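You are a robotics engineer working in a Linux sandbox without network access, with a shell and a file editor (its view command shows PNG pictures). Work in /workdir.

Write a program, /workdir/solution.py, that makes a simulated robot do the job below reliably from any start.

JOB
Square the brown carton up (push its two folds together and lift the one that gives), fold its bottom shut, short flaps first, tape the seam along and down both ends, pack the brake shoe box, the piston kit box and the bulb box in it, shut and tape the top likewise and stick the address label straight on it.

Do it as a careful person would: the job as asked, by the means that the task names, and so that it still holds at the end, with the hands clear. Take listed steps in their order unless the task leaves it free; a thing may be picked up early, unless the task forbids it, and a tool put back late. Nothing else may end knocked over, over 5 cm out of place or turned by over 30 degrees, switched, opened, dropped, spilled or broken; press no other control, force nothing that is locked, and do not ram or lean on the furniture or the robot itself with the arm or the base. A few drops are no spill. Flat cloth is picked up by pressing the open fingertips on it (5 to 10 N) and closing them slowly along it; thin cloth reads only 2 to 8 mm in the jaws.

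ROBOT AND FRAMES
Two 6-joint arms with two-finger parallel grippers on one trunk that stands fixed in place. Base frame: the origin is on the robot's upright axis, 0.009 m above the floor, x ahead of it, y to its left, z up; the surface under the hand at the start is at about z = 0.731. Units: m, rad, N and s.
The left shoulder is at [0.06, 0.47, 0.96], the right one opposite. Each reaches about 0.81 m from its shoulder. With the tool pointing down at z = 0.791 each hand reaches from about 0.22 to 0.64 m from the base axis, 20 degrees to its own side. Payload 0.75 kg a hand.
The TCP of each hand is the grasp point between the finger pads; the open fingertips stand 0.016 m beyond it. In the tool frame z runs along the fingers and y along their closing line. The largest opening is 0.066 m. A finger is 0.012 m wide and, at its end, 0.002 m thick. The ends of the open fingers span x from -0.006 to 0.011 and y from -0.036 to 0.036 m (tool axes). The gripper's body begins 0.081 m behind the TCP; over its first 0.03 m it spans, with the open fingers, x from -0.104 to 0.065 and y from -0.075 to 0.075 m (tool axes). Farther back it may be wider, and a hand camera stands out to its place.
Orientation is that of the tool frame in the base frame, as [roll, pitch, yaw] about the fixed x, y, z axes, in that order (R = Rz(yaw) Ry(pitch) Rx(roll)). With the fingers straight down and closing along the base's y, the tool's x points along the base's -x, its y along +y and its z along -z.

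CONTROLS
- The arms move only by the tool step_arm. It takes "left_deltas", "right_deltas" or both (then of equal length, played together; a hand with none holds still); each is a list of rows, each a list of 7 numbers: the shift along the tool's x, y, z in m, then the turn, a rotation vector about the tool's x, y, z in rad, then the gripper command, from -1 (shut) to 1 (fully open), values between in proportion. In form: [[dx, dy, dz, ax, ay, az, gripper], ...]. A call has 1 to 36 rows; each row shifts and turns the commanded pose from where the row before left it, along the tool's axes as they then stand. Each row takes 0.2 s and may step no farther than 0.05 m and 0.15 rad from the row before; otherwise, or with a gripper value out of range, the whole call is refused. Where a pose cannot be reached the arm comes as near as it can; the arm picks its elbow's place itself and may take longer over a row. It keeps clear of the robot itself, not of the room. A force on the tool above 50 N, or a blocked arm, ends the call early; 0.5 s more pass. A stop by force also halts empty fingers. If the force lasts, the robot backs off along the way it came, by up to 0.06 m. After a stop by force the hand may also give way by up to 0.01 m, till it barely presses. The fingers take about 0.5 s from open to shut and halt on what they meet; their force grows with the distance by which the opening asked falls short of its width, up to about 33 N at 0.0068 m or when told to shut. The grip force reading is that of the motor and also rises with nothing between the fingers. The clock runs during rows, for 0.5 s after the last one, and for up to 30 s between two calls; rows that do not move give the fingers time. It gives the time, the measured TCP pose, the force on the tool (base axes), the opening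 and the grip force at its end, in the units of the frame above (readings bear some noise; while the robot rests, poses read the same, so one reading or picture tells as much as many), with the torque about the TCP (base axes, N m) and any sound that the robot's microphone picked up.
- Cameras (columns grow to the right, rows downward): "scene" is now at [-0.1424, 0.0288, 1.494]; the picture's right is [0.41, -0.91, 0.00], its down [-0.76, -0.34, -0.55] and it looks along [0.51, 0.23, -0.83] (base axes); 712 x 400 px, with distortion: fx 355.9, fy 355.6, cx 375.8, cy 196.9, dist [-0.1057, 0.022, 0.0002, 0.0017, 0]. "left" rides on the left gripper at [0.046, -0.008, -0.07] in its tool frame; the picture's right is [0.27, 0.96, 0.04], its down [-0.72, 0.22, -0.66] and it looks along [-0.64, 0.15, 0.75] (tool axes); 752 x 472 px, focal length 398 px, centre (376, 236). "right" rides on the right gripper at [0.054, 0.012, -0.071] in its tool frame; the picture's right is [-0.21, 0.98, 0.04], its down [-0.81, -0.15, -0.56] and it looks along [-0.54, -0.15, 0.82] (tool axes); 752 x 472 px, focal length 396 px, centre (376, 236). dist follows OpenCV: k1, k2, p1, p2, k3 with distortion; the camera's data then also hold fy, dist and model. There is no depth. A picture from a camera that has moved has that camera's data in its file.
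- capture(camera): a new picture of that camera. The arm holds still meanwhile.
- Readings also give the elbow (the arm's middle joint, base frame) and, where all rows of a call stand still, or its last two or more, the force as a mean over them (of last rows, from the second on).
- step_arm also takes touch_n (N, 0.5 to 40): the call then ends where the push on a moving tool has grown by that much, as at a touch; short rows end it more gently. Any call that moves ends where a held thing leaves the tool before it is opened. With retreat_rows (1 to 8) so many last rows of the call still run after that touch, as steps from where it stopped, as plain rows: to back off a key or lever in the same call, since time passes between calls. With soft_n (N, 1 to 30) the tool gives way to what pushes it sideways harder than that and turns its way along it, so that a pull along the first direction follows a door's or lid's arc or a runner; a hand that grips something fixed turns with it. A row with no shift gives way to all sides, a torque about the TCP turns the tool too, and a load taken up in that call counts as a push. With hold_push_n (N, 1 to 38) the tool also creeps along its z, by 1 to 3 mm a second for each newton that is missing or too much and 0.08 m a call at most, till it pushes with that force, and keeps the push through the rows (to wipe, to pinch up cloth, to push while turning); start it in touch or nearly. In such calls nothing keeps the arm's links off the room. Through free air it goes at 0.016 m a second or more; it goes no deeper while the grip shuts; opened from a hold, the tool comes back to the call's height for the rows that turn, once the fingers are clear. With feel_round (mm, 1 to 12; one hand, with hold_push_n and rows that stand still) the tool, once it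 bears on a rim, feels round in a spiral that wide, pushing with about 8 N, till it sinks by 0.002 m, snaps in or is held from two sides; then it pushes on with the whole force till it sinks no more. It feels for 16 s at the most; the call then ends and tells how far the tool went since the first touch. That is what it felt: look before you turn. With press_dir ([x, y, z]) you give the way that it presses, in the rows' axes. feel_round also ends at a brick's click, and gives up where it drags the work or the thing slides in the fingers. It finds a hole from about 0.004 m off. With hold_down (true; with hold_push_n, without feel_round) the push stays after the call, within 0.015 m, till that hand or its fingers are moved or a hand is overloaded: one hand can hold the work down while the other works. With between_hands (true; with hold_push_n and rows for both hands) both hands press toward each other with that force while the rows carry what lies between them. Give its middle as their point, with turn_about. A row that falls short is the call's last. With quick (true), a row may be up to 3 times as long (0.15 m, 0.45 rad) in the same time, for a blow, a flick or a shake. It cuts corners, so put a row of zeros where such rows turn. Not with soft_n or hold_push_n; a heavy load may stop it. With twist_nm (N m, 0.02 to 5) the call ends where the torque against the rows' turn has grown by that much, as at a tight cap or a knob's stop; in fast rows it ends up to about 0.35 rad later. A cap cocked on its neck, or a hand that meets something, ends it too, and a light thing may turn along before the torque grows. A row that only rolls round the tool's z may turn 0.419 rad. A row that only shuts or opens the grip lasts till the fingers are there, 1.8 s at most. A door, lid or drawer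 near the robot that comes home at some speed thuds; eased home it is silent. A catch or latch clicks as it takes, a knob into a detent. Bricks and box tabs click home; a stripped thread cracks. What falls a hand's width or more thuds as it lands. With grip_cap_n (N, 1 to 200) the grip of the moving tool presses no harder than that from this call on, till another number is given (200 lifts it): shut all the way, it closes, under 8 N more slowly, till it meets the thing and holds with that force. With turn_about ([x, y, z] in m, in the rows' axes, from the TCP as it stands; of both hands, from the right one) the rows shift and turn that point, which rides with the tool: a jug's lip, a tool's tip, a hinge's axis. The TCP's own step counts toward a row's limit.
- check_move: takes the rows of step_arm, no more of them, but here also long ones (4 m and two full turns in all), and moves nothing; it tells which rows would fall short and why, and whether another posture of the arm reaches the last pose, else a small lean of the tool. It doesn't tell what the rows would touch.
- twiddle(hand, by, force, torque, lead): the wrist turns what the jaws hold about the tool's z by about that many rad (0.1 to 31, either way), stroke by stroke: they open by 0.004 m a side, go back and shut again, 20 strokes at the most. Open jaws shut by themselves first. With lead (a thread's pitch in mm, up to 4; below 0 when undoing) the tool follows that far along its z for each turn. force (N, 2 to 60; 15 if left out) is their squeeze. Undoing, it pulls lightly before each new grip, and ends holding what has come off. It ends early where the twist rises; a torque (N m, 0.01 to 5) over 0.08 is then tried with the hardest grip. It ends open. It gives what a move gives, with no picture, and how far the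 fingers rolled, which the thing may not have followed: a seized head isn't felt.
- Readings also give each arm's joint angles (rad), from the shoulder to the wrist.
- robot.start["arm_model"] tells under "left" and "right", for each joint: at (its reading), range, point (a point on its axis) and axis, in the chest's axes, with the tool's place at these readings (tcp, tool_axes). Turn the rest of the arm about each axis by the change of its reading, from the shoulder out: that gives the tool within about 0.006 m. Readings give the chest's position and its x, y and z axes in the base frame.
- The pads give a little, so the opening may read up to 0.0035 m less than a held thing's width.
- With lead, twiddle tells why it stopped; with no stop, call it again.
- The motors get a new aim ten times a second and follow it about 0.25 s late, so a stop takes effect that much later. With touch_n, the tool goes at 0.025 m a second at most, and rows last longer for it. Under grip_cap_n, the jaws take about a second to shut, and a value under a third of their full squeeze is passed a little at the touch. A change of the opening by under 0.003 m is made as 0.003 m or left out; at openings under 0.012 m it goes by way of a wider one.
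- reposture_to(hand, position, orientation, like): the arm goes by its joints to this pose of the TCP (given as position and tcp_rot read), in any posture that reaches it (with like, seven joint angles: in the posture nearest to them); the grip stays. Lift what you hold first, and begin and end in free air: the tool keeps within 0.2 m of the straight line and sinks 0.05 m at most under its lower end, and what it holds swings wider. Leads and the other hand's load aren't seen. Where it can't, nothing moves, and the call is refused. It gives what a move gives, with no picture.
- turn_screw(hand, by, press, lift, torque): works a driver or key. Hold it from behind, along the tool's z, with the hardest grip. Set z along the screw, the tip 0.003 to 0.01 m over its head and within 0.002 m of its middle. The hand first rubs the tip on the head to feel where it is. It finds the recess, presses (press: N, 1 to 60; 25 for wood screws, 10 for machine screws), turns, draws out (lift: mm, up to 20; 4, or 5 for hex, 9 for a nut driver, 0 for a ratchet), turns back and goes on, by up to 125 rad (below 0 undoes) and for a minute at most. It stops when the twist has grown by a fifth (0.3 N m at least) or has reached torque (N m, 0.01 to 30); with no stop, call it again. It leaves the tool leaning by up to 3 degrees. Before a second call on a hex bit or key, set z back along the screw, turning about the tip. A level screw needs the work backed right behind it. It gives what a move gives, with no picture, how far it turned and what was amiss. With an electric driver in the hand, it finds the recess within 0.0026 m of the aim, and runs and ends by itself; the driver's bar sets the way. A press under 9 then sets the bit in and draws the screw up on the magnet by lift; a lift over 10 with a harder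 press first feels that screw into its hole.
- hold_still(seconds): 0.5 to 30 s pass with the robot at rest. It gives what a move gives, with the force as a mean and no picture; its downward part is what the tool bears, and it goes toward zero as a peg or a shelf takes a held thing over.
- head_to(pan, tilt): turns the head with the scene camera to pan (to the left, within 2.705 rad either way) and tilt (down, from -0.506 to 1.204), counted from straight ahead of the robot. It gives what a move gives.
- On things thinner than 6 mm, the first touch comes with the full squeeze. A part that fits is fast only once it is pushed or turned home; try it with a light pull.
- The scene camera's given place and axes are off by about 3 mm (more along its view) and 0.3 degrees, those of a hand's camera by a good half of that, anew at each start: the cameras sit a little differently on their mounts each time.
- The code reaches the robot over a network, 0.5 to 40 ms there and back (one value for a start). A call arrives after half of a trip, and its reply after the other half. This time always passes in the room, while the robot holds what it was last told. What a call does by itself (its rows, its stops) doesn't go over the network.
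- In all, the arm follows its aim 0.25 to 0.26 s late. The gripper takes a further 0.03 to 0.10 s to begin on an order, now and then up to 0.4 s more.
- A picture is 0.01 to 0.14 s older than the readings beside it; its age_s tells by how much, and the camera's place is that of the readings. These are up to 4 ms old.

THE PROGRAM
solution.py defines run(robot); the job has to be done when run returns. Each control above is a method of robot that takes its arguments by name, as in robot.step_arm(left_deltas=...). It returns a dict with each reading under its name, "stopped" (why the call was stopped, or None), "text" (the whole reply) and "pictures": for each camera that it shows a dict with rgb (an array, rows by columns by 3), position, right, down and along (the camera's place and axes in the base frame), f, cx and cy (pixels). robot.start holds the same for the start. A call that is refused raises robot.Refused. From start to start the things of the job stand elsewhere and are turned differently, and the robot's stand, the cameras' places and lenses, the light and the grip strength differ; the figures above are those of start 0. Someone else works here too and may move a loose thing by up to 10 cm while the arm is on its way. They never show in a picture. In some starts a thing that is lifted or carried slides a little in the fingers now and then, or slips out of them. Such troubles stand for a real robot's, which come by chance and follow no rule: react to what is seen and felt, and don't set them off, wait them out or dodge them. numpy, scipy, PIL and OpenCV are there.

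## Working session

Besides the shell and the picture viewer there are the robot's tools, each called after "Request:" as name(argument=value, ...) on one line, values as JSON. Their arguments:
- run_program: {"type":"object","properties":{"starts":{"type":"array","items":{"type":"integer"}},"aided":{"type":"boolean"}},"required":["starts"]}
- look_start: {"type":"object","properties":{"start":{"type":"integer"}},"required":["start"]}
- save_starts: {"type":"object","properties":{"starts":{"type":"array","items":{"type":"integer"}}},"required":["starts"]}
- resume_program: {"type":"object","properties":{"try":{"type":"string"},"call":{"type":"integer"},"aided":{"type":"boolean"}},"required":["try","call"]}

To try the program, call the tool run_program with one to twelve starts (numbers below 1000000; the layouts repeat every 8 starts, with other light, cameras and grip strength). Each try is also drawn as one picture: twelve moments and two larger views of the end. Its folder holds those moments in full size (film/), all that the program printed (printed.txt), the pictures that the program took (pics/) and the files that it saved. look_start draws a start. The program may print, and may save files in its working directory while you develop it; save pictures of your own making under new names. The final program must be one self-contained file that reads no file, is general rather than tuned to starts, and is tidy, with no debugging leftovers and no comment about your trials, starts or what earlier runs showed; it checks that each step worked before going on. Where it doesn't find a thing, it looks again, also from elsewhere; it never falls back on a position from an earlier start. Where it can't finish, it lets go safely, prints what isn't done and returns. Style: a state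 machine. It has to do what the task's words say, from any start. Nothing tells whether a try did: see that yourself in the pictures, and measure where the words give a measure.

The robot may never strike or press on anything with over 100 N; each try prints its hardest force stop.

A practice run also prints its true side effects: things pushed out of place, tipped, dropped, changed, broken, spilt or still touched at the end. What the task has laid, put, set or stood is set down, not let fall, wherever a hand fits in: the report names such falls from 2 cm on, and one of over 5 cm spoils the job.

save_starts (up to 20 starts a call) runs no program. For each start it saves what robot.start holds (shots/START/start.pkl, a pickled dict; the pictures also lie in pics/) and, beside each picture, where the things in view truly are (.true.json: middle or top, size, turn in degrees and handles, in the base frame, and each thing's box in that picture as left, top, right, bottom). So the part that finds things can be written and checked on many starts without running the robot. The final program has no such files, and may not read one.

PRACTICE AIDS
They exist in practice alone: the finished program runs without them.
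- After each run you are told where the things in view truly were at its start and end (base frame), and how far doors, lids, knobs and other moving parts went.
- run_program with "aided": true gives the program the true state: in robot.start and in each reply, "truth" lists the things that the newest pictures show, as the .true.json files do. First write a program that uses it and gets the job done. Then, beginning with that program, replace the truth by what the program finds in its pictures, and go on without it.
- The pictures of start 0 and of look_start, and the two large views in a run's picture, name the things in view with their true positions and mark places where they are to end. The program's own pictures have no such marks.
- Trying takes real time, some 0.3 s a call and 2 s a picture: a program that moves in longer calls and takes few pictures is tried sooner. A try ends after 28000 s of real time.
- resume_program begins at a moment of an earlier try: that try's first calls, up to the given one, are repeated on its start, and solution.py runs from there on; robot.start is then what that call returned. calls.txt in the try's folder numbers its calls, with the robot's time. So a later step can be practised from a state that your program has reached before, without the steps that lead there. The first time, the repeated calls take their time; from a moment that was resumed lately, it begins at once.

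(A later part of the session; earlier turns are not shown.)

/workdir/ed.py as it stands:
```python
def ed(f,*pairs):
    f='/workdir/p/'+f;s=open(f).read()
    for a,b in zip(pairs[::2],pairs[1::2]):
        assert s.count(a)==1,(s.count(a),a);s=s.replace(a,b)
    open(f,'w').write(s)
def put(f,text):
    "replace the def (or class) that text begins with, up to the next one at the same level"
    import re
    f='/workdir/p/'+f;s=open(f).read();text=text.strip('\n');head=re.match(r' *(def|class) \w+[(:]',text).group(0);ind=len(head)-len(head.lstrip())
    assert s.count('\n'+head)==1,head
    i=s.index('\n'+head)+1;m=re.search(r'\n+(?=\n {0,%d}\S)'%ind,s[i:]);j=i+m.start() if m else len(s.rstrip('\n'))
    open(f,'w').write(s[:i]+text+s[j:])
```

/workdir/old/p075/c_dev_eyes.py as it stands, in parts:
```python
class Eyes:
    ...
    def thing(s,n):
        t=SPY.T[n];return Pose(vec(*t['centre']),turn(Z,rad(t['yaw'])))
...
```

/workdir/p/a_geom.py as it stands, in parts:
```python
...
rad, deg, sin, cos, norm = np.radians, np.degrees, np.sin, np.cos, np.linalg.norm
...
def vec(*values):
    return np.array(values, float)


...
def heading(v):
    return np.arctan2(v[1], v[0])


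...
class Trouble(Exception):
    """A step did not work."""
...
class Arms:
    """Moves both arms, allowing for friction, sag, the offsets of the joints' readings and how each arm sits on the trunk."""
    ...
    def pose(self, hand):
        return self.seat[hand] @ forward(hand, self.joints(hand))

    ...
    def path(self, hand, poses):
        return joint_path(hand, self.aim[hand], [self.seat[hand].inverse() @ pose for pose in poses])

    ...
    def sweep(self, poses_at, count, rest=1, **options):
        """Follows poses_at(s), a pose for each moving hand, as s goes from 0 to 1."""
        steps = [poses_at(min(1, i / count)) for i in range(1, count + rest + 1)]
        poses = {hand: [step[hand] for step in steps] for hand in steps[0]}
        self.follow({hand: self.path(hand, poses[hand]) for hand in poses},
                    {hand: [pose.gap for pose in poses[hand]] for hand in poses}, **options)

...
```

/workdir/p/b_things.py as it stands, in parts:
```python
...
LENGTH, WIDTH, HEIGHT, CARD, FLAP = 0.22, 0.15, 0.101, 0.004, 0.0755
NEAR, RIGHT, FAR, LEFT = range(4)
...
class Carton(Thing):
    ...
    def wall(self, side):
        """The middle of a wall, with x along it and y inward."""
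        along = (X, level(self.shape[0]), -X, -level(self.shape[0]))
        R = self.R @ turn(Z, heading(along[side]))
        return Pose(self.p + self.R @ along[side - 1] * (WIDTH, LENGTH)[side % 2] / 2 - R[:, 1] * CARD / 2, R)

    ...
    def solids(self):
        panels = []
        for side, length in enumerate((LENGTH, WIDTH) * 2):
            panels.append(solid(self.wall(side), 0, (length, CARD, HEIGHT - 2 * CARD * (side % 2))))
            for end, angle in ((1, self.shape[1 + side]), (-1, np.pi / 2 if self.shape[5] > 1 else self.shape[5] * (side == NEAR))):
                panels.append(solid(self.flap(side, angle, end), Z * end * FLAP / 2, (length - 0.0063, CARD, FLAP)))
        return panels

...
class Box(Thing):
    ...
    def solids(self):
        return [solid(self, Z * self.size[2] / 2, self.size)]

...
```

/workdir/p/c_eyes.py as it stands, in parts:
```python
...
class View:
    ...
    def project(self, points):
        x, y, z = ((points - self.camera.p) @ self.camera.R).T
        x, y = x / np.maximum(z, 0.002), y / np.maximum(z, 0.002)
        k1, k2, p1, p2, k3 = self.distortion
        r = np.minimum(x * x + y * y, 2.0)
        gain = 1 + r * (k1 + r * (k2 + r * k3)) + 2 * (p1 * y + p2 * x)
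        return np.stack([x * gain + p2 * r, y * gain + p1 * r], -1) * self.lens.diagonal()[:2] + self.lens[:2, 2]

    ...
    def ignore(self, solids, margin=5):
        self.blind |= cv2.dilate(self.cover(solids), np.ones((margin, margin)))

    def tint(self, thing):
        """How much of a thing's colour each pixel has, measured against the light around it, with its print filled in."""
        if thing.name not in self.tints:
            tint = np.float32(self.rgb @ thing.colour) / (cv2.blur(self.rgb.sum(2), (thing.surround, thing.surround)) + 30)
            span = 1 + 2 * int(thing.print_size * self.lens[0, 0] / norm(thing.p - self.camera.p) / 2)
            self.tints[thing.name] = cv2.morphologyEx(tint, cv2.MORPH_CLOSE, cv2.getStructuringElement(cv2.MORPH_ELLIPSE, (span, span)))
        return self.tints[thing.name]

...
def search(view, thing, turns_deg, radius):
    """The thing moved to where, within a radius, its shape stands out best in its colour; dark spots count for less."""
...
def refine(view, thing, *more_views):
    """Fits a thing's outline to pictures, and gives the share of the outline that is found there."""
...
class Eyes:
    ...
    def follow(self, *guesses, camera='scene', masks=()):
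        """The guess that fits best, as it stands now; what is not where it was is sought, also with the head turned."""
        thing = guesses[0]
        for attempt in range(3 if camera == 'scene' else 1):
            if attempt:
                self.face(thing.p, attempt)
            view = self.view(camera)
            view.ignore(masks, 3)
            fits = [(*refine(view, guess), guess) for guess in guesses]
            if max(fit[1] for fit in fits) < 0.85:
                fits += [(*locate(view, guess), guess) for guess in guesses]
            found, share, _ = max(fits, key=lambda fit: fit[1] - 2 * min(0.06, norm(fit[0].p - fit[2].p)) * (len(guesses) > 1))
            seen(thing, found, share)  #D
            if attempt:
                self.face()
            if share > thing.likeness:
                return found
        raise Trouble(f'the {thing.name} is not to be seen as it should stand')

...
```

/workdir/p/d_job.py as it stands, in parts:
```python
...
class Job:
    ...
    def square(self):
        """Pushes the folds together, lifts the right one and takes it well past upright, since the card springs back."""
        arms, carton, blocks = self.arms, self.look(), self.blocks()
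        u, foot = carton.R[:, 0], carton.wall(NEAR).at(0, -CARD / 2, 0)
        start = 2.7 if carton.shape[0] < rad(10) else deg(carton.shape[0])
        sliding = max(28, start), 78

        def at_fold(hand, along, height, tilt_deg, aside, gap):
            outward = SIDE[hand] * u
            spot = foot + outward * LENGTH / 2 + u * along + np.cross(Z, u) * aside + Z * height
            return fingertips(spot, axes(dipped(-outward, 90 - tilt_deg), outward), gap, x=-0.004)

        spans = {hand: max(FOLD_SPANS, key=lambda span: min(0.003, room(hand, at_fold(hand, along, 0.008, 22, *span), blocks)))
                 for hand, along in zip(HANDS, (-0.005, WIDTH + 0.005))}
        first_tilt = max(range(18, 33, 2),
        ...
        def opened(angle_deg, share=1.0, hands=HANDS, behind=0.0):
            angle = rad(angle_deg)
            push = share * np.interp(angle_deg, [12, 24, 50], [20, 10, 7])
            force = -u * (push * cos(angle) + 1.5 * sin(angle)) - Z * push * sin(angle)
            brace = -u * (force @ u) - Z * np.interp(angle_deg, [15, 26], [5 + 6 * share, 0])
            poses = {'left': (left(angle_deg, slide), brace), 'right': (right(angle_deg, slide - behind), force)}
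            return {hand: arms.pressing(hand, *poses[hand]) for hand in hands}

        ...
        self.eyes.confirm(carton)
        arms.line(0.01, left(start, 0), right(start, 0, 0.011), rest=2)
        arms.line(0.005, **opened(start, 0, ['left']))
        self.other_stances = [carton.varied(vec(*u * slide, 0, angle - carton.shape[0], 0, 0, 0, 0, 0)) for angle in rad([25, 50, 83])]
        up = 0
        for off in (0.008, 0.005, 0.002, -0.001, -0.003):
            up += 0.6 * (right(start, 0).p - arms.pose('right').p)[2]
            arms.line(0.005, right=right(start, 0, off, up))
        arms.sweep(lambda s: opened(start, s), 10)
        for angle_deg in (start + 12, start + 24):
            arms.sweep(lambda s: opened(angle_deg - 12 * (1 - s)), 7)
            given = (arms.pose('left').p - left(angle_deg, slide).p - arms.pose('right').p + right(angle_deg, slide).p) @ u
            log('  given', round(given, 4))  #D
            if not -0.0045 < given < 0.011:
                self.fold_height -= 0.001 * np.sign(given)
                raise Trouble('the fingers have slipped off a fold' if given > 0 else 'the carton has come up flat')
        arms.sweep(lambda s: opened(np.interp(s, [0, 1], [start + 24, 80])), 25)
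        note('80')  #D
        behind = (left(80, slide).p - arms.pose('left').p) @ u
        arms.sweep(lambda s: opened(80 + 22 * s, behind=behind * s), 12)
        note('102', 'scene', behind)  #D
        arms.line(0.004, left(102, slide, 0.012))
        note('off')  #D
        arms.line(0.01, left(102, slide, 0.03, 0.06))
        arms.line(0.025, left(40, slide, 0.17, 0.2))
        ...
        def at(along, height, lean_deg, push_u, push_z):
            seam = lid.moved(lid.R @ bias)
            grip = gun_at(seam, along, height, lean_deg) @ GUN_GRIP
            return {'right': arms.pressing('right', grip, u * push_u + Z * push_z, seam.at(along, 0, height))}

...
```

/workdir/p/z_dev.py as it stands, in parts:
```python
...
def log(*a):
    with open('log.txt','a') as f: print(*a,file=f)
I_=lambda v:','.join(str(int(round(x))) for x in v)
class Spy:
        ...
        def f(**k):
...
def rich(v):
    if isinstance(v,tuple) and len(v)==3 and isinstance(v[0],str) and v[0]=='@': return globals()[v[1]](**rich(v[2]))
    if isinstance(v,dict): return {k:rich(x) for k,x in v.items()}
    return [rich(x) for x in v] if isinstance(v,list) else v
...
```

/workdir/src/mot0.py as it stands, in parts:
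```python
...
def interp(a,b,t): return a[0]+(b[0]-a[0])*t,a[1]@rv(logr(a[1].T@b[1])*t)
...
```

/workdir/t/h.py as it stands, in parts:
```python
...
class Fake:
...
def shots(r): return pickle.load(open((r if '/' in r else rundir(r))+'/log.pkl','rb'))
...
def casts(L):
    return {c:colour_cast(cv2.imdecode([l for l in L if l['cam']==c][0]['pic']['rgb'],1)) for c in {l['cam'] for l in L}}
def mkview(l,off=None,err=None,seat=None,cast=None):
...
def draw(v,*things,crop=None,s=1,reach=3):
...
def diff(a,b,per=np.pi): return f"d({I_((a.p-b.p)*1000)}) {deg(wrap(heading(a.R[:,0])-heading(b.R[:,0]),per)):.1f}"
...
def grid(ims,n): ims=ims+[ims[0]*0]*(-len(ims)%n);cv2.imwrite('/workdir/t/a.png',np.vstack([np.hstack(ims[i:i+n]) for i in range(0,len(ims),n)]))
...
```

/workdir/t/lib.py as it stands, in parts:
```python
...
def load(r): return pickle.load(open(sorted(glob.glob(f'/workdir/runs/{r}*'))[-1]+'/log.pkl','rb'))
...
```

View /workdir/runs/171_start56/film.png

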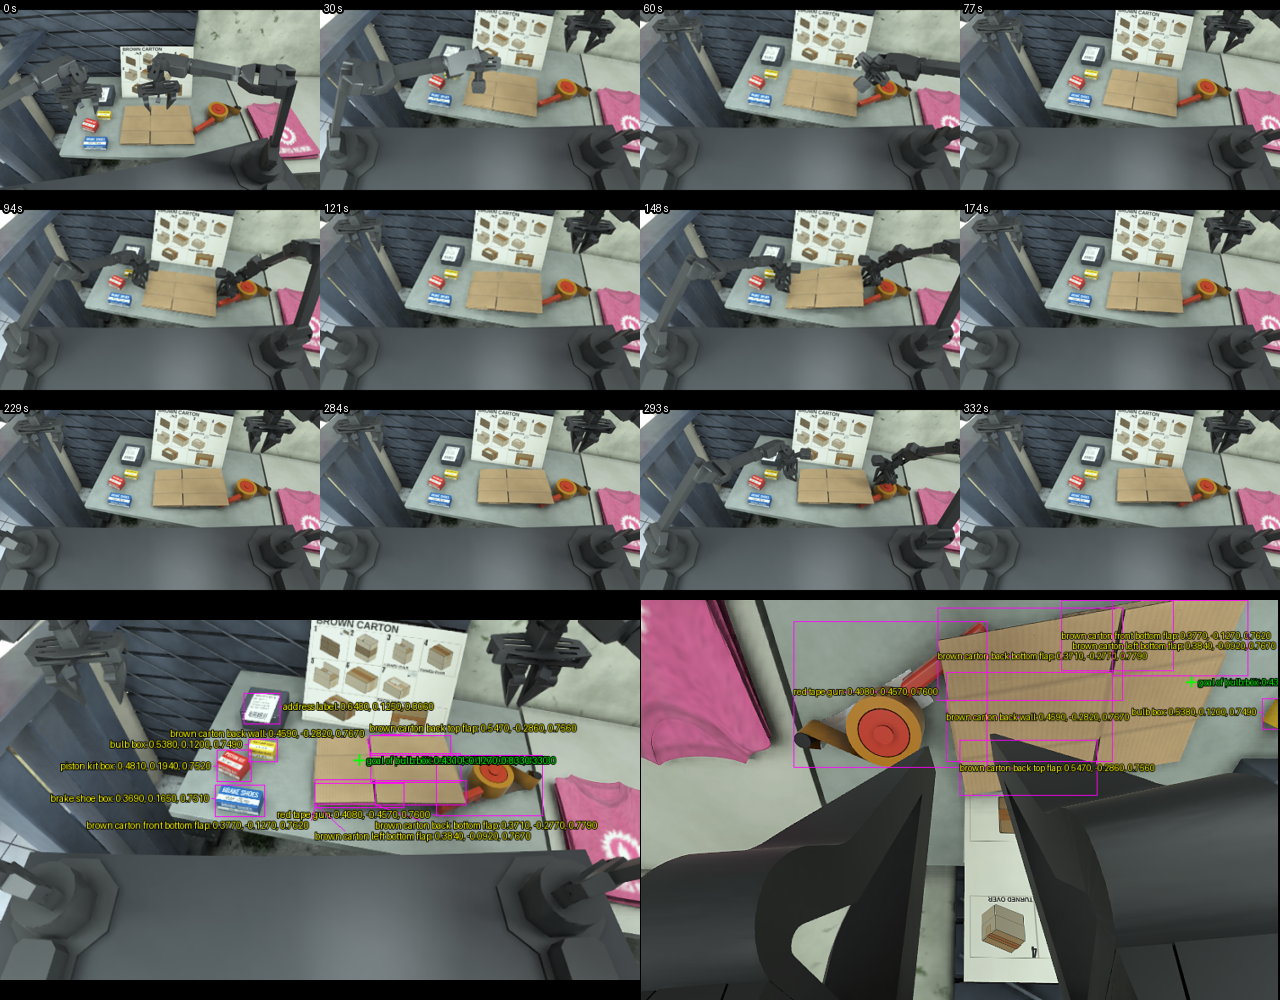

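```bash
cd /workdir && grep -n "fold_height\|FOLD_SPANS" p/*.py | cut -c1-200; for d in runs/1[3-7]*_start*; do if [ -f $d/printed.txt ]; then n=$(grep -c "^square:" $d/printed.txt); s=$(grep -c "square call" $d/log.txt 2>/dev/null); [ "$n" != 0 ] && echo "$d $(grep '^square:' $d/printed.txt | cut -c9-40 | tr '\n' '|') $(grep given $d/log.txt 2>/dev/null | tr -d '\n' | sed 's/  given//g')"; fi; done; ls -d runs/1[3-7]*_start* | while read d; do grep -l "square call" $d/log.txt 2>/dev/null; done | wc -l; grep -n "def recover" -A50 p/d_job.py
```

```text
p/d_job.py:11:FOLD_SPANS = ((0, 0.053), (0.01, 0.036), (-0.01, 0.036), (0.018, 0.02), (-0.018, 0.02))
p/d_job.py:168:        self.boxes, self.other_stances, self.fold_height = [], [], 0.0028
p/d_job.py:291:        spans = {hand: max(FOLD_SPANS, key=lambda span: min(0.003, room(hand, at_fold(hand, along, 0.008, 22, *span), blocks)))
p/d_job.py:305:            height += np.interp(angle_deg, [10, 40], [self.fold_height, CARD])
p/d_job.py:339:                self.fold_height -= 0.001 * np.sign(given)
runs/132_start63 the fingers have slipped off a f|  0.0536 0.0023 0.0006
runs/144_start106 the carton has come up flat|  -0.0024 -0.0094 -0.0008 -0.0024
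runs/154_start75 the carton has come up flat|  -0.0028 -0.0096 -0.0016 -0.0019
runs/168_start129 the carton has come up flat| 
runs/168_start131 stopped in row 2 (left hand): th| 
runs/168_start139 the carton has come up flat| 
runs/171_start56 the carton has come up flat|the fingers have slipped off a f|stopped in row 6 (right hand): t|stopped in row 24 (left hand): t|stopped in row 2 (right hand): t|  -0.0016 -0.0091 0.0053 0.0117 0.0063 0.0101 0.0085 0.0043
90
185:    def recover(self):
186-        """Frees and parks the hands, and goes back far enough to try the failed step again."""
187-        arms, clear = self.arms, PARK['left'].p[2] - 0.08
188-        has_gun = arms.gap['right'] == 0 and arms.width('right') > 0.015
189-        if self.failed in ('fold_far', 'fold_near'):
190-            arms.jaws('left', 0.03)
191-        if has_gun and self.failed in ('tape', 'lift_gun') and self.held_gun().R[1, 2] < -0.95:
192-            self.lift_gun()
193-        for hand, laden in (('right', has_gun), ('left', self.taken_at)):
194-            arms.withdraw(hand, 0 if laden else 0.04, clear + 0.08 * bool(laden))
195-            if not laden:
196-                arms.swing(**{hand: arms.aim[hand] * (0.3, 1, 1, 1, 1, 1)})
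197-        if has_gun:
198-            self.put_gun()
199-        arms.swing(**PARK)
200-        if self.failed not in ('lay_label', 'rub_label', 'check_label'):
201-            self.let_go()
202-        return STEP_BACK.get(self.failed, self.failed) if self.troubles[self.failed] < 5 else 'give_up'
203-
204-    def let_go(self):
205-        """Puts what the left hand holds back where it was taken, and opens the hand."""
206-        arms, grip, self.taken_at = self.arms, self.taken_at, None
207-        if grip and arms.gap['left'] == 0 and (arms.width('left') > 0.02 or not self.boxes):
208-            grip = replace(grip, gap=None)
209-            arms.swing(left=grip.back(0.05).moved(Z * 0.06))
210-            arms.line(0.008, left=grip)
211-            arms.jaws('left', arms.width('left') + 0.014)
212-            arms.line(left=grip.back(0.09))
213-            arms.swing(left=PARK['left'])
214-        arms.jaws('left', WIDE)
215-
216-    def give_up(self):
217-        with suppress(Trouble, self.arms.robot.Refused):
218-            self.let_go()
219-        print('Not done: ' + '; '.join(STEPS[self.steps_done:]))
220-        return 'done'
221-
222-    def look(self):
223-        self.carton = self.eyes.follow(self.carton, *self.other_stances)
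224-        return self.carton
225-
226-    def inspect(self, hand, thing, away=0.24):
227-        """Looks at a thing closely with a hand's camera."""
228-        poses = [viewing(hand, thing.p, 0, dip_deg, 0, away) for dip_deg in (70, 60, 50, 40, 33)]
229-        self.arms.swing(**{hand: roomiest(hand, poses, self.blocks() + self.carton.blocks(), 0.02)})
230-        return self.eyes.follow(thing, camera=hand)
231-
232-    def rests_on(self, hand, pose):
233-        miss = self.arms.pose(hand).p - pose.p
234-        return abs(miss[2]) < 0.006 and norm(miss) < 0.02
235-
```

```bash
cd /workdir && cat > /tmp/a.py <<'E'
import sys; sys.path.insert(0,'/workdir/t'); from h import *
import re
R=[]
for d in sorted(glob.glob('/workdir/runs/1[2-7]*_start*')):
    if int(d.split('/')[-1][:3])<123 or not os.path.exists(d+'/saves.pkl'): continue
    t=open(d+'/log.txt').read();g=re.findall(r'given (\S+)',t)
    if not g: continue
    sv,tr=pickle.load(open(d+'/saves.pkl','rb'))
    i=[k for k,s in enumerate(sv) if s[0]=='square'][0];a,b,c,T=pickle.loads(sv[i][2]);a,b=rich(a),rich(b)
    sq=[x for x in tr if x[1]=='square'];C=a['carton'];u=C.R[:,0];foot=C.wall(NEAR).at(0,-CARD/2,0)
    sp=re.search(r"'right': \((\S+), (\S+)\)",t)
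    row=[]
    for x in sq:
        A=Arms(Fake(x[3]));A.offset=b['offset'];A.seat=b['seat'];p=A.pose('right');tip=p.at(-0.004,0,0.016)
        row.append(((tip-foot)@u-0.26,(tip-foot)[2],x[3]['right_force']@u,x[3]['right_force'][2]))
    row=np.array(row);k=np.flatnonzero(row[:,1]<0.02)
    k=k[:np.argmax(np.r_[np.diff(k),9]>1)+1]
    R.append((float(g[1]) if abs(float(g[0]))<0.01 else float(g[0]),float(g[0]),d.split('/')[-1],sp.group(1),*(row[k[-2],:2]*1000).round(1),*(row[k[-1],:2]*1000).round(1),*row[k[-1],2:].round(),*row[k[-1]+1,2:].round()))
R.sort()
for r in R[:12]+R[-5:]: print(*r)
A=np.array([r[4:] for r in R]);print(len(R),A.mean(0).round(1),A.std(0).round(1),A.min(0),A.max(0))
print(Counter(r[3] for r in R))
E
python3 /tmp/a.py
```

```text
-0.0096 -0.0028 154_start75 0 -5.8 9.7 -6.5 10.7 25.0 -4.0 21.0 -6.0
-0.0094 -0.0024 144_start106 0.018 -5.7 8.8 -6.1 9.4 24.0 -6.0 20.0 -5.0
-0.0091 -0.0016 171_start56 0.018 -6.8 8.2 -8.0 8.9 22.0 -5.0 20.0 -6.0
-0.0023 -0.0016 166_start96 0.018 -5.2 9.2 -5.3 9.5 23.0 -6.0 19.0 -5.0
-0.0021 0.0 166_start95 -0.01 -6.0 9.7 -5.8 10.3 25.0 -2.0 19.0 -7.0
-0.002 -0.0 166_start93 0 -6.5 7.9 -7.1 9.2 21.0 -4.0 19.0 -6.0
-0.0019 -0.0017 166_start94 -0.01 -7.0 9.7 -6.5 9.7 26.0 -4.0 20.0 -6.0
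-0.0018 -0.0018 140_start106 0.018 -5.3 9.3 -6.5 10.1 24.0 -4.0 20.0 -4.0
-0.0016 -0.0004 154_start74 0.018 -6.9 9.3 -7.4 9.2 23.0 -2.0 18.0 -4.0
-0.0015 0.0005 149_start66 0.018 -6.5 9.7 -7.8 10.7 22.0 -5.0 18.0 -3.0
-0.0015 0.0018 164_start79 -0.01 -7.7 9.5 -6.7 10.5 23.0 -3.0 19.0 -7.0
-0.0014 -0.0016 132_start62 -0.01 -5.8 10.2 -6.2 10.8 25.0 -4.0 23.0 -6.0
0.0017 0.0015 151_start121 0 -9.0 9.5 -10.7 8.9 22.0 4.0 17.0 -4.0
0.0017 0.0029 167_start97 0 -6.8 9.4 -8.0 8.7 23.0 5.0 19.0 -2.0
0.0022 0.003 140_start108 0.018 -9.7 9.5 -10.7 9.8 19.0 3.0 17.0 -4.0
0.0026 0.0016 125_start52 0.018 -8.2 10.2 -8.9 9.4 22.0 3.0 17.0 -4.0
0.0536 0.0536 132_start63 -0.01 -8.4 10.4 -8.9 11.1 21.0 -5.0 0.0 -6.0
96 [-7.3  9.2 -7.9  9.7 22.8 -2.1 18.2 -4.6] [1.  0.7 1.1 0.7 1.8 3.7 2.4 1.3] [ -9.7   7.6 -10.7   8.1  19.   -7.    0.   -7. ] [-4.6 10.5 -5.3 11.9 28.   6.  23.  -1. ]
Counter({'0': 36, '0.018': 36, '-0.01': 22, '0.01': 2})
```

```bash
cd /workdir && cat runs/168_start131/printed.txt; sed -n 48,100p runs/168_start131/calls.txt | tr '\n' ';'; echo; sed -n 48,82p runs/171_start131/calls.txt | tr '\n' ';'; echo; sed -n 8,24p runs/171_start131/log.txt | cut -c1-220; grep -n "^class Arms" -A260 p/a_geom.py
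```

```text
square: stopped in row 2 (left hand): the force on the tool passed its limit at 50 N (the readings are from after the stop); the commanded pose is now the measured one
48 74.8 s capture;49 76.0 s capture;50 76.2 s capture;51 76.8 s capture;52 77.0 s capture;53 81.3 s step_arm;54 81.3 s capture;55 84.0 s step_arm;56 85.1 s step_arm;57 86.0 s step_arm;58 87.0 s step_arm;59 87.9 s step_arm;60 88.8 s step_arm;61 89.8 s step_arm;62 92.6 s step_arm;63 93.5 s step_arm;64 94.2 s reposture_to;65 95.0 s reposture_to;66 96.5 s step_arm;67 98.4 s step_arm;68 100.4 s step_arm;69 103.3 s step_arm;70 105.1 s step_arm;71 106.6 s step_arm;72 108.6 s step_arm;73 110.5 s step_arm;74 113.5 s step_arm;75 115.6 s step_arm;76 119.4 s step_arm;77 121.0 s step_arm;78 121.0 s capture;79 121.2 s capture;80 125.7 s step_arm;81 125.7 s capture;82 128.4 s step_arm;83 129.5 s step_arm;84 130.4 s step_arm;85 131.4 s step_arm;86 132.3 s step_arm;87 133.3 s step_arm;88 134.2 s step_arm;89 137.0 s step_arm;90 139.2 s step_arm;91 141.3 s step_arm;92 147.2 s step_arm;93 150.5 s step_arm;94 152.0 s step_arm;95 154.2 s step_arm;96 157.1 s step_arm;97 161.1 s step_arm;98 165.2 s step_arm;99 167.2 s step_arm;100 171.4 s step_arm;
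48 76.4 s capture;49 77.5 s capture;50 77.6 s capture;51 78.2 s capture;52 78.4 s capture;53 82.7 s step_arm;54 82.8 s capture;55 85.6 s step_arm;56 86.7 s step_arm;57 87.7 s step_arm;58 88.6 s step_arm;59 89.5 s step_arm;60 90.5 s step_arm;61 91.4 s step_arm;62 94.2 s step_arm;63 96.4 s step_arm;64 98.5 s step_arm;65 104.4 s step_arm;66 107.6 s step_arm;67 109.1 s step_arm;68 111.3 s step_arm;69 114.2 s step_arm;70 118.2 s step_arm;71 122.3 s step_arm;72 124.3 s step_arm;73 128.5 s step_arm;74 128.5 s capture;75 128.7 s capture;76 129.0 s capture;77 133.7 s step_arm;78 134.9 s reposture_to;79 140.1 s step_arm;80 140.1 s capture;81 141.9 s step_arm;82 143.3 s step_arm;
== 1 square call 51 t=72
  [26] look carto(439,-30,738,-87) by(0,0,0) 2,1,0,0,2,1 1.00 | bro(428,43,735)-87/0
{'left': (0, 0.053), 'right': (0, 0.053)} 0.10999999999999997 18
  [27] look carto(439,-30,738,-86) by(0,0,0) 2,1,0,1,2,2 1.00 l(428,169,827) lag(0,-1,1) F(1,-1,3) w53 r(451,-229,824) lag(0,1,1) F(2,1,4) w53 | sq2 bro(428,43,735)-87/0 confirm
  given -0.0007
  given -0.0006
  [27] 80 l(434,63,753) lag(-1,-8,8) F(0,6,1) w53 r(451,-213,898) lag(-5,4,-6) F(-8,-8,7) w53 |
  [27] 102 l(433,62,754) lag(1,-2,4) F(-1,1,2) w53 r(447,-144,901) lag(-3,-3,-10) F(-7,-7,8) w53 | 0.004572396644603204
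  [27] off l(433,72,758) lag(0,0,1) F(6,-6,-8) w53 |
  [27] gone l(419,313,956) lag(-1,0,1) F(0,-1,-6) w53 |
  [27] 136 r(445,-69,861) lag(1,-2,-11) F(-15,-15,9) w54 |
  [28] look carto(434,-58,809,-87) by(-5,-28,0) 80,3,2,0,0,1 0.94 l(329,350,1121) lag(1,0,-1) F(0,1,-5) w53 r(329,-350,1119) lag(1,0,1) F(8,2,3) w53 | sq80 bro(429,-46,735)-87/0
== 2 check_square call 74 t=128
  [29] look carto(434,-58,809,-87) by(0,0,0) 80,3,2,0,0,1 0.94 | sq80 bro(429,-46,735)-87/0
== 3 stand call 75 t=128
  [30] look carto(434,-58,809,-87) by(0,0,0) 80,3,2,0,0,1 0.94 | sq80 bro(429,-46,735)-87/0
  [31] look carto(434,-59,809,-87) by(0,0,0) 80,3,2,0,0,1 0.94 l(413,111,953) lag(0,-1,0) F(1,-1,3) w43 r(433,-228,950) lag(-1,0,2) F(1,-1,3) w43 | sq80 bro(429,-46,735)-87/0 confirm
184:class Arms:
185-    """Moves both arms, allowing for friction, sag, the offsets of the joints' readings and how each arm sits on the trunk."""
186-
187-    def __init__(self, robot):
188-        self.robot = robot
189-        self.reply = robot.start
190-        self.offset, self.lead = ({hand: np.zeros(6) for hand in HANDS} for _ in range(2))
191-        self.seat = {hand: nudge(np.zeros(6)) for hand in HANDS}
192-        self.aim = {hand: self.joints(hand) for hand in HANDS}
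193-        self.sent = {hand: forward(hand, self.reading(hand)) for hand in HANDS}
194-        self.gap = {hand: WIDE for hand in HANDS}
195-        self.load = {hand: (np.zeros(3), 0) for hand in HANDS}
196-        self.sounds = Counter()
197-
198-    def reading(self, hand):
199-        return np.delete(self.reply[hand + '_joint angles'], 2)
200-
201-    def joints(self, hand):
202-        return self.reading(hand) + self.offset[hand]
203-
204-    def pose(self, hand):
205-        return self.seat[hand] @ forward(hand, self.joints(hand))
206-
207-    def goal(self, hand):
208-        return self.seat[hand] @ forward(hand, self.aim[hand])
209-
210-    def as_read(self, hand, pose):
211-        """Where the robot takes its hand to be at a pose; by that it keeps the hand off its own body."""
212-        return replace(forward(hand, self.path(hand, [pose])[0] - self.offset[hand]), gap=pose.gap)
213-
214-    def path(self, hand, poses):
215-        return joint_path(hand, self.aim[hand], [self.seat[hand].inverse() @ pose for pose in poses])
216-
217-    def solids(self, hand):
218-        return [solid(self.seat[hand], 0, 1, part) for part in arm_solids(hand, self.joints(hand), self.width(hand))]
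219-
220-    def lag(self, hand):
221-        """How far the hand stays behind its goal, as when it presses on something."""
222-        return self.goal(hand).p - self.pose(hand).p
223-
224-    def width(self, hand):
225-        return self.reply[hand + '_gripper_width']
226-
227-    def pressing(self, hand, pose, force, point=None):
228-        """The goal at which the soft arm, stopped at that pose, presses with that force at a point."""
229-        q = self.path(hand, [pose])[0]
230-        lever = vec(0.004, 0, 0.016) if point is None else pose.R.T @ (point - pose.p)
231-        return replace(self.seat[hand] @ forward(hand, q + joint_torques(hand, q, lever, force) / JOINT_STIFFNESS), gap=pose.gap)
232-
233-    def sag(self, hand, q):
234-        lever, weight = self.load[hand]
235-        return JOINT_SAG * joint_torques(hand, q, (0, 0, -0.14), Z) + LOAD_SAG * joint_torques(hand, q, lever, Z * weight)
236-
237-    def command(self, hand):
238-        """The joint readings to ask for so that the arm comes to rest on its aim."""
239-        asked = self.aim[hand] - self.offset[hand] + self.lead[hand] + self.sag(hand, self.aim[hand])
240-        return np.clip(asked, JOINT_LOW + 0.02, JOINT_HIGH - 0.02)
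241-
242-    def reposture(self, hand, q):
243-        """Goes to joint angles by the robot's own planner, which also sets the commanded pose outright."""
244-        self.aim[hand], self.lead[hand] = q, np.zeros(6)
245-        asked = self.command(hand)
246-        pose = self.sent[hand] = forward(hand, asked)
247-        self.reply = self.robot.reposture_to(hand=hand, position=pose.p.tolist(), like=np.insert(asked, 2, 0).tolist(),
248-                                             orientation=Rotation.from_matrix(pose.R).as_euler('xyz').tolist())
249-
250-    def take_up(self, hand):
251-        """Takes up the command where the arm stands."""
252-        try:
253-            self.reposture(hand, self.joints(hand))
254-        except self.robot.Refused:
255-            self.sent[hand] = forward(hand, self.reading(hand))
256-
257-    def follow(self, paths, gaps=None, **options):
258-        """Plays joint paths of equal length."""
259-        rows = {hand: [] for hand in paths}
260-        for i in range(min(map(len, paths.values()))):
261-            goals, pieces = {}, 1
262-            for hand, path in paths.items():
263-                friction = JOINT_FRICTION + FRICTION_PER_SAG * np.abs(self.sag(hand, path[i]))
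264-                pull = self.lead[hand] + (path[i] - self.aim[hand]) * friction / 0.001
265-                self.lead[hand], self.aim[hand] = np.clip(pull, -friction, friction), path[i]
266-                if gaps and gaps[hand][i] is not None:
267-                    self.gap[hand] = gaps[hand][i]
268-                a, b = self.sent[hand], forward(hand, self.command(hand))
269-                pieces = max(pieces, 1 + int(max(norm(b.p - a.p) / 0.045, norm(to_rotvec(a.R.T @ b.R)) / 0.14)))
270-                goals[hand] = b
271-            for hand, goal in goals.items():
272-                for left in range(pieces, 0, -1):
273-                    a, b = self.sent[hand], self.sent[hand].toward(goal, 1 / left)
274-                    row = [*a.R.T @ (b.p - a.p), *to_rotvec(a.R.T @ b.R), min(1, 2 * self.gap[hand] / WIDE - 1)]
275-                    rows[hand].append([float(value) for value in row])
276-                    self.sent[hand] = b
277-        count = min(map(len, rows.values()))
278-        for part in np.array_split(np.arange(count), -(-count // 36)):
279-            deltas = {hand + '_deltas': [rows[hand][i] for i in part] for hand in rows}
280-            self.reply = self.robot.step_arm(**deltas, **options)
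281-            self.sounds.update(str(self.reply.get('heard')).split(', '))
282-            stopped = self.reply['stopped']
283-            if stopped or 'out of reach' in self.reply['text']:
284-                for hand in HANDS if stopped else rows:
285-                    self.take_up(hand)
286-                require(not stopped, stopped)
287-                return
288-
289-    def swing(self, **targets):
290-        """Moves through free air by the joints. A target is joint angles, a pose, or a list of the poses to come."""
291-        ends, count = {}, 1
292-        for hand, target in targets.items():
293-            target = [target] if isinstance(target, Pose) else target
294-            if isinstance(target, list):
295-                self.gap[hand] = self.gap[hand] if target[0].gap is None else target[0].gap
296-                target = best_posture(hand, [self.seat[hand].inverse() @ pose for pose in target])
297-            start = self.aim[hand]
298-            if start[4] * target[4] < 0:
299-                straight, bend = start + (target - start) * start[4] / (start[4] - target[4]), np.eye(6)[4] * np.sign(start[4]) * 0.2
300-                self.swing(**{hand: straight + bend})
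301-                self.reposture(hand, straight - bend)
302-            change = np.abs(target - self.aim[hand]) / vec(0.07, 0.08, 0.1, 0.13, 0.13, 0.13)
303-            ends[hand], count = target, max(count, 1 + int(change.max()))
304-        shares = [*np.arange(1, count + 1) / (count + 0.3), 1, 1]
305-        self.follow({hand: [self.aim[hand] + (end - self.aim[hand]) * s for s in shares] for hand, end in ends.items()})
306-
307-    def sweep(self, poses_at, count, rest=1, **options):
308-        """Follows poses_at(s), a pose for each moving hand, as s goes from 0 to 1."""
309-        steps = [poses_at(min(1, i / count)) for i in range(1, count + rest + 1)]
310-        poses = {hand: [step[hand] for step in steps] for hand in steps[0]}
311-        self.follow({hand: self.path(hand, poses[hand]) for hand in poses},
312-                    {hand: [pose.gap for pose in poses[hand]] for hand in poses}, **options)
313-
314-    def line(self, step=0.015, left=None, right=None, **options):
315-        ends = {hand: (self.goal(hand), pose) for hand, pose in zip(HANDS, (left, right)) if pose}
316-        count = 1 + int(max(max(norm(b.p - a.p) / step, norm(to_rotvec(a.R.T @ b.R)) / 0.08) for a, b in ends.values()))
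317-        self.sweep(lambda s: {hand: a.toward(b, s) for hand, (a, b) in ends.items()}, count, **options)
318-
319-    def jaws(self, hand, gap, force=200):
320-        self.load[hand] = (np.zeros(3), 0)
321-        self.follow({hand: [self.aim[hand]] * 4}, {hand: [gap] * 4}, grip_cap_n=force)
322-        return self.width(hand)
323-
324-    def feel_down(self, hand, steps):
325-        """Lowers a hand by small steps till it stays behind, and gives the height of its fingertips."""
326-        free_lag = self.lag(hand)[2]
327-        for _ in range(steps):
328-            self.line(0.004, rest=2, **{hand: self.goal(hand).moved(-Z * 0.003)})
329-            if self.lag(hand)[2] < free_lag - 0.002:
330-                break
331-        return self.pose(hand).at(0, 0, 0.016)[2]
332-
333-    def withdraw(self, hand, back, clear):
334-        """Draws a hand back along its fingers and up to a clear height, nearer to its shoulder if it must."""
335-        start = self.pose(hand).back(back)
336-        for share in (0, 0.25, 0.5, 1):
337-            pose = start.moved(Z * share * max(0, clear - start.p[2]))
338-            inward = unit(SHOULDER[hand] - pose.at(0, 0, -HAND))
339-            pose = pose.moved(inward * max(0, 0.025 - spare_reach(hand, pose)))
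340-            if joint_room(self.path(hand, [pose])) > 0:
341-                self.line(0.012, **{hand: pose})
342-        while self.goal(hand).p[2] < clear - 0.03 and self.aim[hand][1] > -0.5:
343-            self.swing(**{hand: self.aim[hand] - vec(0, 0.15, 0, 0, 0, 0)})
344-
345-
```

```bash
cd /workdir && cat > /tmp/a.py <<'E'
import sys; sys.path.insert(0,'/workdir/t'); from h import *
import re
R=[]
for d in sorted(glob.glob('/workdir/runs/1[2-7]*_start*')):
    if int(d.split('/')[-1][:3])<123 or not os.path.exists(d+'/saves.pkl'): continue
    t=open(d+'/log.txt').read();g=re.findall(r'given (\S+)',t)
    if not g: continue
    sv,tr=pickle.load(open(d+'/saves.pkl','rb'))
    sq=[x for x in tr if x[1]=='square'];k=[i for i,x in enumerate(sq) if norm(x[3]['right_force'])>18][0]
    F=[vec(*x[3]['left_force']) for x in sq[k-1:k+3]]
    R.append((round(max(map(norm,F))),d.split('/')[-1],*map(I_,F),np.round(deg(sq[k][3]['left_joint angles'][3]))))
R.sort()
for r in R[:2]+R[-8:]+[r for r in R if '131' in r[1]]: print(*r)
print(np.median([r[0] for r in R]))
E
python3 /tmp/a.py
```

```text
22 132_start57 1,1,16 -10,20,2 -8,15,14 2,0,-7 126.0
23 140_start105 -1,1,14 -10,21,2 -6,15,10 2,1,-8 126.0
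44 164_start83 -5,5,19 -13,34,26 -9,26,25 7,6,-6 99.0
45 154_start75 -1,3,18 -13,34,26 0,22,24 6,7,-2 99.0
45 167_start99 2,1,14 -13,34,25 -4,23,23 9,5,-5 99.0
46 132_start59 -6,6,20 -14,36,26 -11,27,28 8,6,-4 99.0
47 140_start107 0,0,16 -16,36,26 -9,24,25 4,8,-2 99.0
47 144_start115 -2,4,21 -16,36,27 -4,24,27 9,6,-4 99.0
48 166_start98 -3,2,16 -14,38,24 0,20,24 8,4,-2 75.0
49 166_start90 -2,1,17 -16,40,23 -7,27,23 10,3,-4 75.0
43 171_start131 -1,2,18 -11,33,25 -8,23,24 7,6,-5 99.0
34.0
```

```bash
cd /workdir && cat > /tmp/e.py <<'E'
from ed import *
ed('d_job.py',
"self.fold_height = [], [], 0.0028","self.fold_height = [], [], 0.0031",
"            brace = -u * (force @ u) - Z *","            brace = u * min(most_brace, -force @ u) - Z *",
"        sliding = max(28, start), 78\n","        sliding, most_brace = (max(28, start), 78), 12\n",
"""        arms.sweep(lambda s: opened(start, s), 10)
""","""        arms.sweep(lambda s: opened(start, 0.6 * s), 6)
        most_brace += max(0, SAFE_FORCE - norm(arms.reply['left_force']))
        arms.sweep(lambda s: opened(start, 0.6 + 0.4 * s), 4)
""",
"""            if not -0.0045 < given < 0.011:
                self.fold_height -= 0.001 * np.sign(given)
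                raise Trouble('the fingers have slipped off a fold' if given > 0 else 'the carton has come up flat')
""","""            if given > 0.011:
                self.fold_height -= 0.001
                raise Trouble('the fingers have slipped off a fold')
            if given < -0.0045:
                self.fold_height += 0.001
                arms.sweep(lambda s: opened(np.interp(s, [0, 0.7], [angle_deg, start]), np.interp(s, [0, 0.7, 1], [1, 0.6, 0])), 20)
                raise Trouble('the carton has come up flat')
""")
E
python3 - < /tmp/e.py; sed -n 1,32p p/d_job.py; cat > /tmp/a.py <<'E'
import sys; sys.path.insert(0,'/workdir/t'); from h import *
L=shots('171_start56');l=L[19];v=mkview(l,cast=casts(L));g=rich(l['guess']);J=rich(l['job'])
v.ignore(J['carton'].solids(),3)
print('refine from guess',[(f.p,deg(heading(f.R[:,0])),s) for f,s in [refine(v,g)]])
s=search(v,g,g.turns_deg,0.29);s2=search(v,s,range(-9,10,3),0.04);print(s.p,s2.p,deg(heading(s2.R[:,0])))
t=time.time();f,sh=refine(v,s2);print(f.p,deg(heading(f.R[:,0])),sh,time.time()-t)
E
python3 /tmp/a.py
```

```text
# ---------------------------------------------------------------- the job

PARK = {hand: Pose(vec(0.33, -0.35 * SIDE[hand], 1.12), axes(-Z, -X)) for hand in HANDS}
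VIEWPOINTS = ((0, 55, 0, 0.36), (-35, 55, 10, 0.3), (-30, 65, 80, 0.3), (0, 75, 130, 0.3), (20, 60, 60, 0.22), (35, 55, -10, 0.3),
              (30, 65, -80, 0.3), (0, 75, -130, 0.3), (-20, 60, -60, 0.22))
STAND_PLACE = ((0.395, 0.021), (-0.115, 0.03), (rad(-59), 0.05))
FOLDING_DRIFT = vec(0.002, -0.005, 0, rad(3))
WORK_PLACE = ((0.4, 0.018), (-0.12, 0.03), (rad(-59), 0.03))
REST_PLACE = ((0.38, 0.05), (-0.08, 0.08), (rad(-75), 0.2))
PACK_PLACE = ((0.35, 0.05), (-0.04, 0.06), (rad(-90), 0.17))
FOLD_SPANS = ((0, 0.053), (0.01, 0.036), (-0.01, 0.036), (0.018, 0.02), (-0.018, 0.02))
SHIFTING = (0, 13, 13, 0.033), (0, 13, 13, 0)
GUN_ALOFT = rad([0, 0, 70, 0, 110])
WRIST_FLIP = rad([[4, 8, 65, 111, 107, -68], [4, 8, 65, 90, 12, -91], [4, 8, 65, 90, -12, -91], [10, -5, 96, 27, -17, -27]])
CREASED = (48, 87, 40, 87)
SQUEEZE, CROSSING, MOST_DROOP_DEG, ROLLER_DRIFT = 13, 0.23, 50, 0.01
GUN_SPARE = 0.088  # with less reach to spare, the shoulder cannot lift the tape gun
STEPS = ('square the carton up', 'shut and tape the bottom', 'pack the boxes', 'shut and tape the top', 'stick the label on')
SHUTTING = ('true_up', 'fold_short', 'fold_far', 'fold_near', 'hold_flaps', 'take_gun', 'check_tape')
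TAPING = ('right_gun', 'tape', 'lift_gun', 'put_gun', 'fetch_gun')
PACKING = ('pick_box', 'free_box', 'fetch_box', 'place_box')
STEP_BACK = {**dict.fromkeys(SHUTTING, 'check_place'), **dict.fromkeys(TAPING, 'check_gun'), **dict.fromkeys(PACKING, 'check_box'),
             'square': 'check_square', 'check_gun': 'fetch_gun', 'lay_label': 'find_label', 'check_label': 'find_label'}


def clamp(middle, yaw, roll_deg, dips_deg, clearance, gap=0.043):
    """Both hands' fingertips on the end walls; they hold only while the dips stay under about 16 degrees."""
    along = level(yaw)
    up, poses = turn(along, rad(roll_deg)) @ Z, {}
    for hand, dip in zip(HANDS, rad(dips_deg)):
        inward = -SIDE[hand] * along
        spot = middle - inward * (LENGTH / 2 + CARD + clearance + 0.006 * abs(sin(dip)))
refine from guess [(array([0.3964, 0.163 , 0.7301]), np.float64(78.79995314089142), np.float64(0.8500906103167537))]
[0.3704 0.1642 0.7301] [0.3677 0.1639 0.7301] 78.00000000000001
[0.3683 0.1651 0.7301] -100.6842262003169 0.9456134365448505 0.09928083419799805
```

```bash
cd /workdir && cat > /tmp/e.py <<'E'
from ed import *
ed('d_job.py',"STEPS = (","SAFE_FORCE = 40  # the reading includes the joints' friction, and the robot stops at 50 N\nSTEPS = (")
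ed('c_eyes.py',"for fit in fits) < 0.85:","for fit in fits) < thing.likeness + 0.3:")
E
python3 - < /tmp/e.py; grep -n "rub_label" -A30 runs/171_start130/log.txt | cut -c1-200 | head -24; grep -n "def rub_label" -B32 -A60 p/d_job.py; cat > /tmp/a.py <<'E'
import sys; sys.path.insert(0,'/workdir/t'); from h import *
L=shots('171_start130');k=[i for i,l in enumerate(L) if l.get('found') and l['found'][1]=='LaidLabel'];print(k)
l=L[k[0]];ims=[]
for ca in (None,casts(L)):
    v=mkview(l,cast=ca);f=rich(l['found']);c=v.project(f.p)
    ti=np.uint8(np.clip(v.tint(f),0,0.2)/0.2*255)[...,None].repeat(3,2)
    ims+=[cut(v.raw[...,::-1].copy(),c,130,110,3),draw(v,f,crop=(130,110),s=3),cut(ti,c,130,110,3)]
    print(refine(v,rich(l['guess']))[1])
grid(ims,3)
E
python3 /tmp/a.py
```

```text
267:== 46 rub_label call 602 t=1202
268-  [130] look carto(427,-120,785,-55) by(0,-1,0) 89,90,92,117,90,90 0.94 l(330,352,1120) lag(0,-2,0) F(1,0,-5) w8 r(331,-351,1121) lag(-1,1,-1) F(8,5,4) w40 | sq89 tb90 tf90 tl90 tr90 bro(484,-75,7
269-== 47 check_label call 624 t=1242
270-  [131] look carto(427,-120,785,-55) by(0,0,0) 89,90,92,117,90,90 0.93 l(330,352,1120) lag(0,-2,0) F(1,-2,-4) w8 r(330,-350,1120) lag(0,0,0) F(8,4,5) w40 | sq89 tb90 tf90 tl90 tr90 bro(485,-75,786
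271-  laid -4,-1,0 -0.19958248152557967 0.5365853658536586
272-  [132] TROUBLE the label does not lie straight on the lid |
273-== 48 recover call 626 t=1242
274-== 49 find_label call 636 t=1254
275-  [134] look carto(427,-120,785,-56) by(0,0,0) 89,90,92,117,90,90 0.92 l(329,350,1121) lag(1,0,-1) F(-6,4,-7) w8 r(329,-350,1121) lag(1,0,-1) F(8,3,6) w40 | sq89 tb90 tf90 tl90 tr90 bro(485,-75,78
276-  laid -4,-1,0 -0.05926062756760116 0.5365853658536586
277-== 50 lay_label call 639 t=1254
278-  [136] look carto(427,-120,785,-56) by(0,0,0) 89,90,92,117,90,90 0.93 | sq89 tb90 tf90 tl90 tr90 bro(485,-75,786)-57/90
279-  [137] look carto(427,-120,785,-56) by(0,0,0) 89,90,92,117,90,90 0.90 l(426,-73,951) lag(1,1,-5) F(-2,3,2) w0 | sq89 tb90 tf90 tl90 tr90 bro(485,-75,786)-57/90 confirm
280-  hangs 0.7351422 0.5864186
281:== 51 rub_label call 657 t=1296
282-  [139] look carto(427,-120,785,-56) by(0,0,0) 89,90,92,116,90,90 0.94 l(330,349,1121) lag(0,1,-1) F(2,-1,-6) w8 r(331,-350,1119) lag(-1,0,1) F(8,4,4) w40 | sq89 tb90 tf90 tl90 tr90 bro(485,-75,78
283-== 52 check_label call 679 t=1336
284-  [140] look carto(427,-120,785,-56) by(0,0,0) 88,90,92,116,90,90 0.93 l(330,349,1121) lag(0,1,-1) F(1,-1,-4) w8 r(328,-350,1120) lag(2,0,0) F(6,4,2) w40 | sq89 tb90 tf90 tl90 tr90 bro(485,-75,786
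285-  laid -4,-1,0 -0.0928783717618541 0.5365853658536586
286-  [141] TROUBLE the label does not lie straight on the lid |
287-== 53 recover call 681 t=1336
288-== 54 find_label call 691 t=1348
289-  [143] look carto(427,-120,785,-56) by(0,0,0) 89,90,92,116,90,90 0.93 l(330,351,1121) lag(0,-1,-1) F(0,0,2) w8 r(327,-350,1120) lag(3,0,0) F(9,3,6) w40 | sq89 tb90 tf90 tl90 tr90 bro(485,-75,786)
290-  laid -4,-1,0 -0.039286625095493924 0.5365853658536586
969-        note('before', 'left')  #D
970-        arms.line(0.006, left=grip)
971-        arms.jaws('left', 0)
972-        self.taken_at = grip = replace(grip, gap=0)
973-        arms.line(0.006, left=grip.back(0.085).moved(Z * 0.025))
974-        arms.line(0.01, left=grip.back(0.135).moved(Z * 0.1))
975-        note('pulled', 'left')  #D
976-        return 'lay_label'
977-
978-    def lay_label(self):
979-        """Sets the drooping end on the lid, brings the pinched end down in an arc and pins the label to free the finger from its glue."""
980-        arms, field = self.arms, self.look().label_field()
981-        u, R = field.R[:, 0], field.R @ turn(Y, rad(4)) @ self.label.R.T @ self.taken_at.R
982-
983-        def left(angle_deg, gap=0.0):
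984-            return fingertips(field.at(LABEL_LENGTH / 2 - 0.1 * cos(rad(angle_deg)), 0, 0.005 + 0.1 * sin(rad(angle_deg))), R, gap, x=0)
985-
986-        arms.swing(left=left(35).moved(Z * 0.04))
987-        self.eyes.confirm(self.carton)
988-        arms.line(0.01, left=left(35).moved(Z * 0.01))
989-        require(label_hangs(self.eyes.view(), field), 'the label is not in the jaws')
990-        arms.sweep(lambda s: {'left': left(35 * (1 - s))}, 15)
991-        arms.swing(right=[on_label(field, 0.03, 0.1), on_label(field, -0.05)])
992-        arms.line(right=on_label(field, 0.03, 0.012))
993-        arms.line(0.005, right=arms.pressing('right', on_label(field, 0.03), -Z * 14), rest=2)
994-        arms.jaws('left', 0.008)
995-        arms.line(0.003, left=left(0, 0.008).moved(-u * 0.03 + Z * 0.004))
996-        arms.line(left=left(0, 0.008).moved(-u * 0.08 + Z * 0.08))
997-        arms.line(0.01, right=on_label(field, 0.03, 0.1))
998-        arms.swing(**PARK)
999-        return 'rub_label'
1000-
1001:    def rub_label(self):
1002-        arms, field = self.arms, self.look().label_field()
1003-        arms.swing(right=[on_label(field, 0.03, 0.1), on_label(field, -0.05)])
1004-        for along in np.linspace(0.047, -0.047, 6):
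1005-            arms.line(right=on_label(field, along, 0.014))
1006-            arms.line(0.006, right=arms.pressing('right', on_label(field, along), -Z * 10), rest=2)
1007-            arms.line(0.01, right=on_label(field, along, 0.016))
1008-        arms.line(right=on_label(field, -0.047, 0.1))
1009-        arms.swing(**PARK)
1010-        return 'check_label'
1011-
1012-    def check_label(self):
1013-        require(self.label_lies(0.04, 8), 'the label does not lie straight on the lid')
1014-        return 'done'
1015-
1016-    def find_label(self):
1017-        """After a trouble in laying it: the label is still on its feeder, on the lid or on the fingers."""
1018-        if refine(self.eyes.view(), self.label)[1] > 0.8:
1019-            self.taken_at = None
1020-            return 'take_label'
1021-        return 'rub_label' if self.label_lies(0.06, 15) else 'lay_label'
1022-
1023-
1024-def run(robot):
1025-    Job(robot).run()
[]Traceback (most recent call last):
  File "/tmp/a.py", line 3, in <module>
    l=L[k[0]];ims=[]
        ~^^^
IndexError: list index out of range
```

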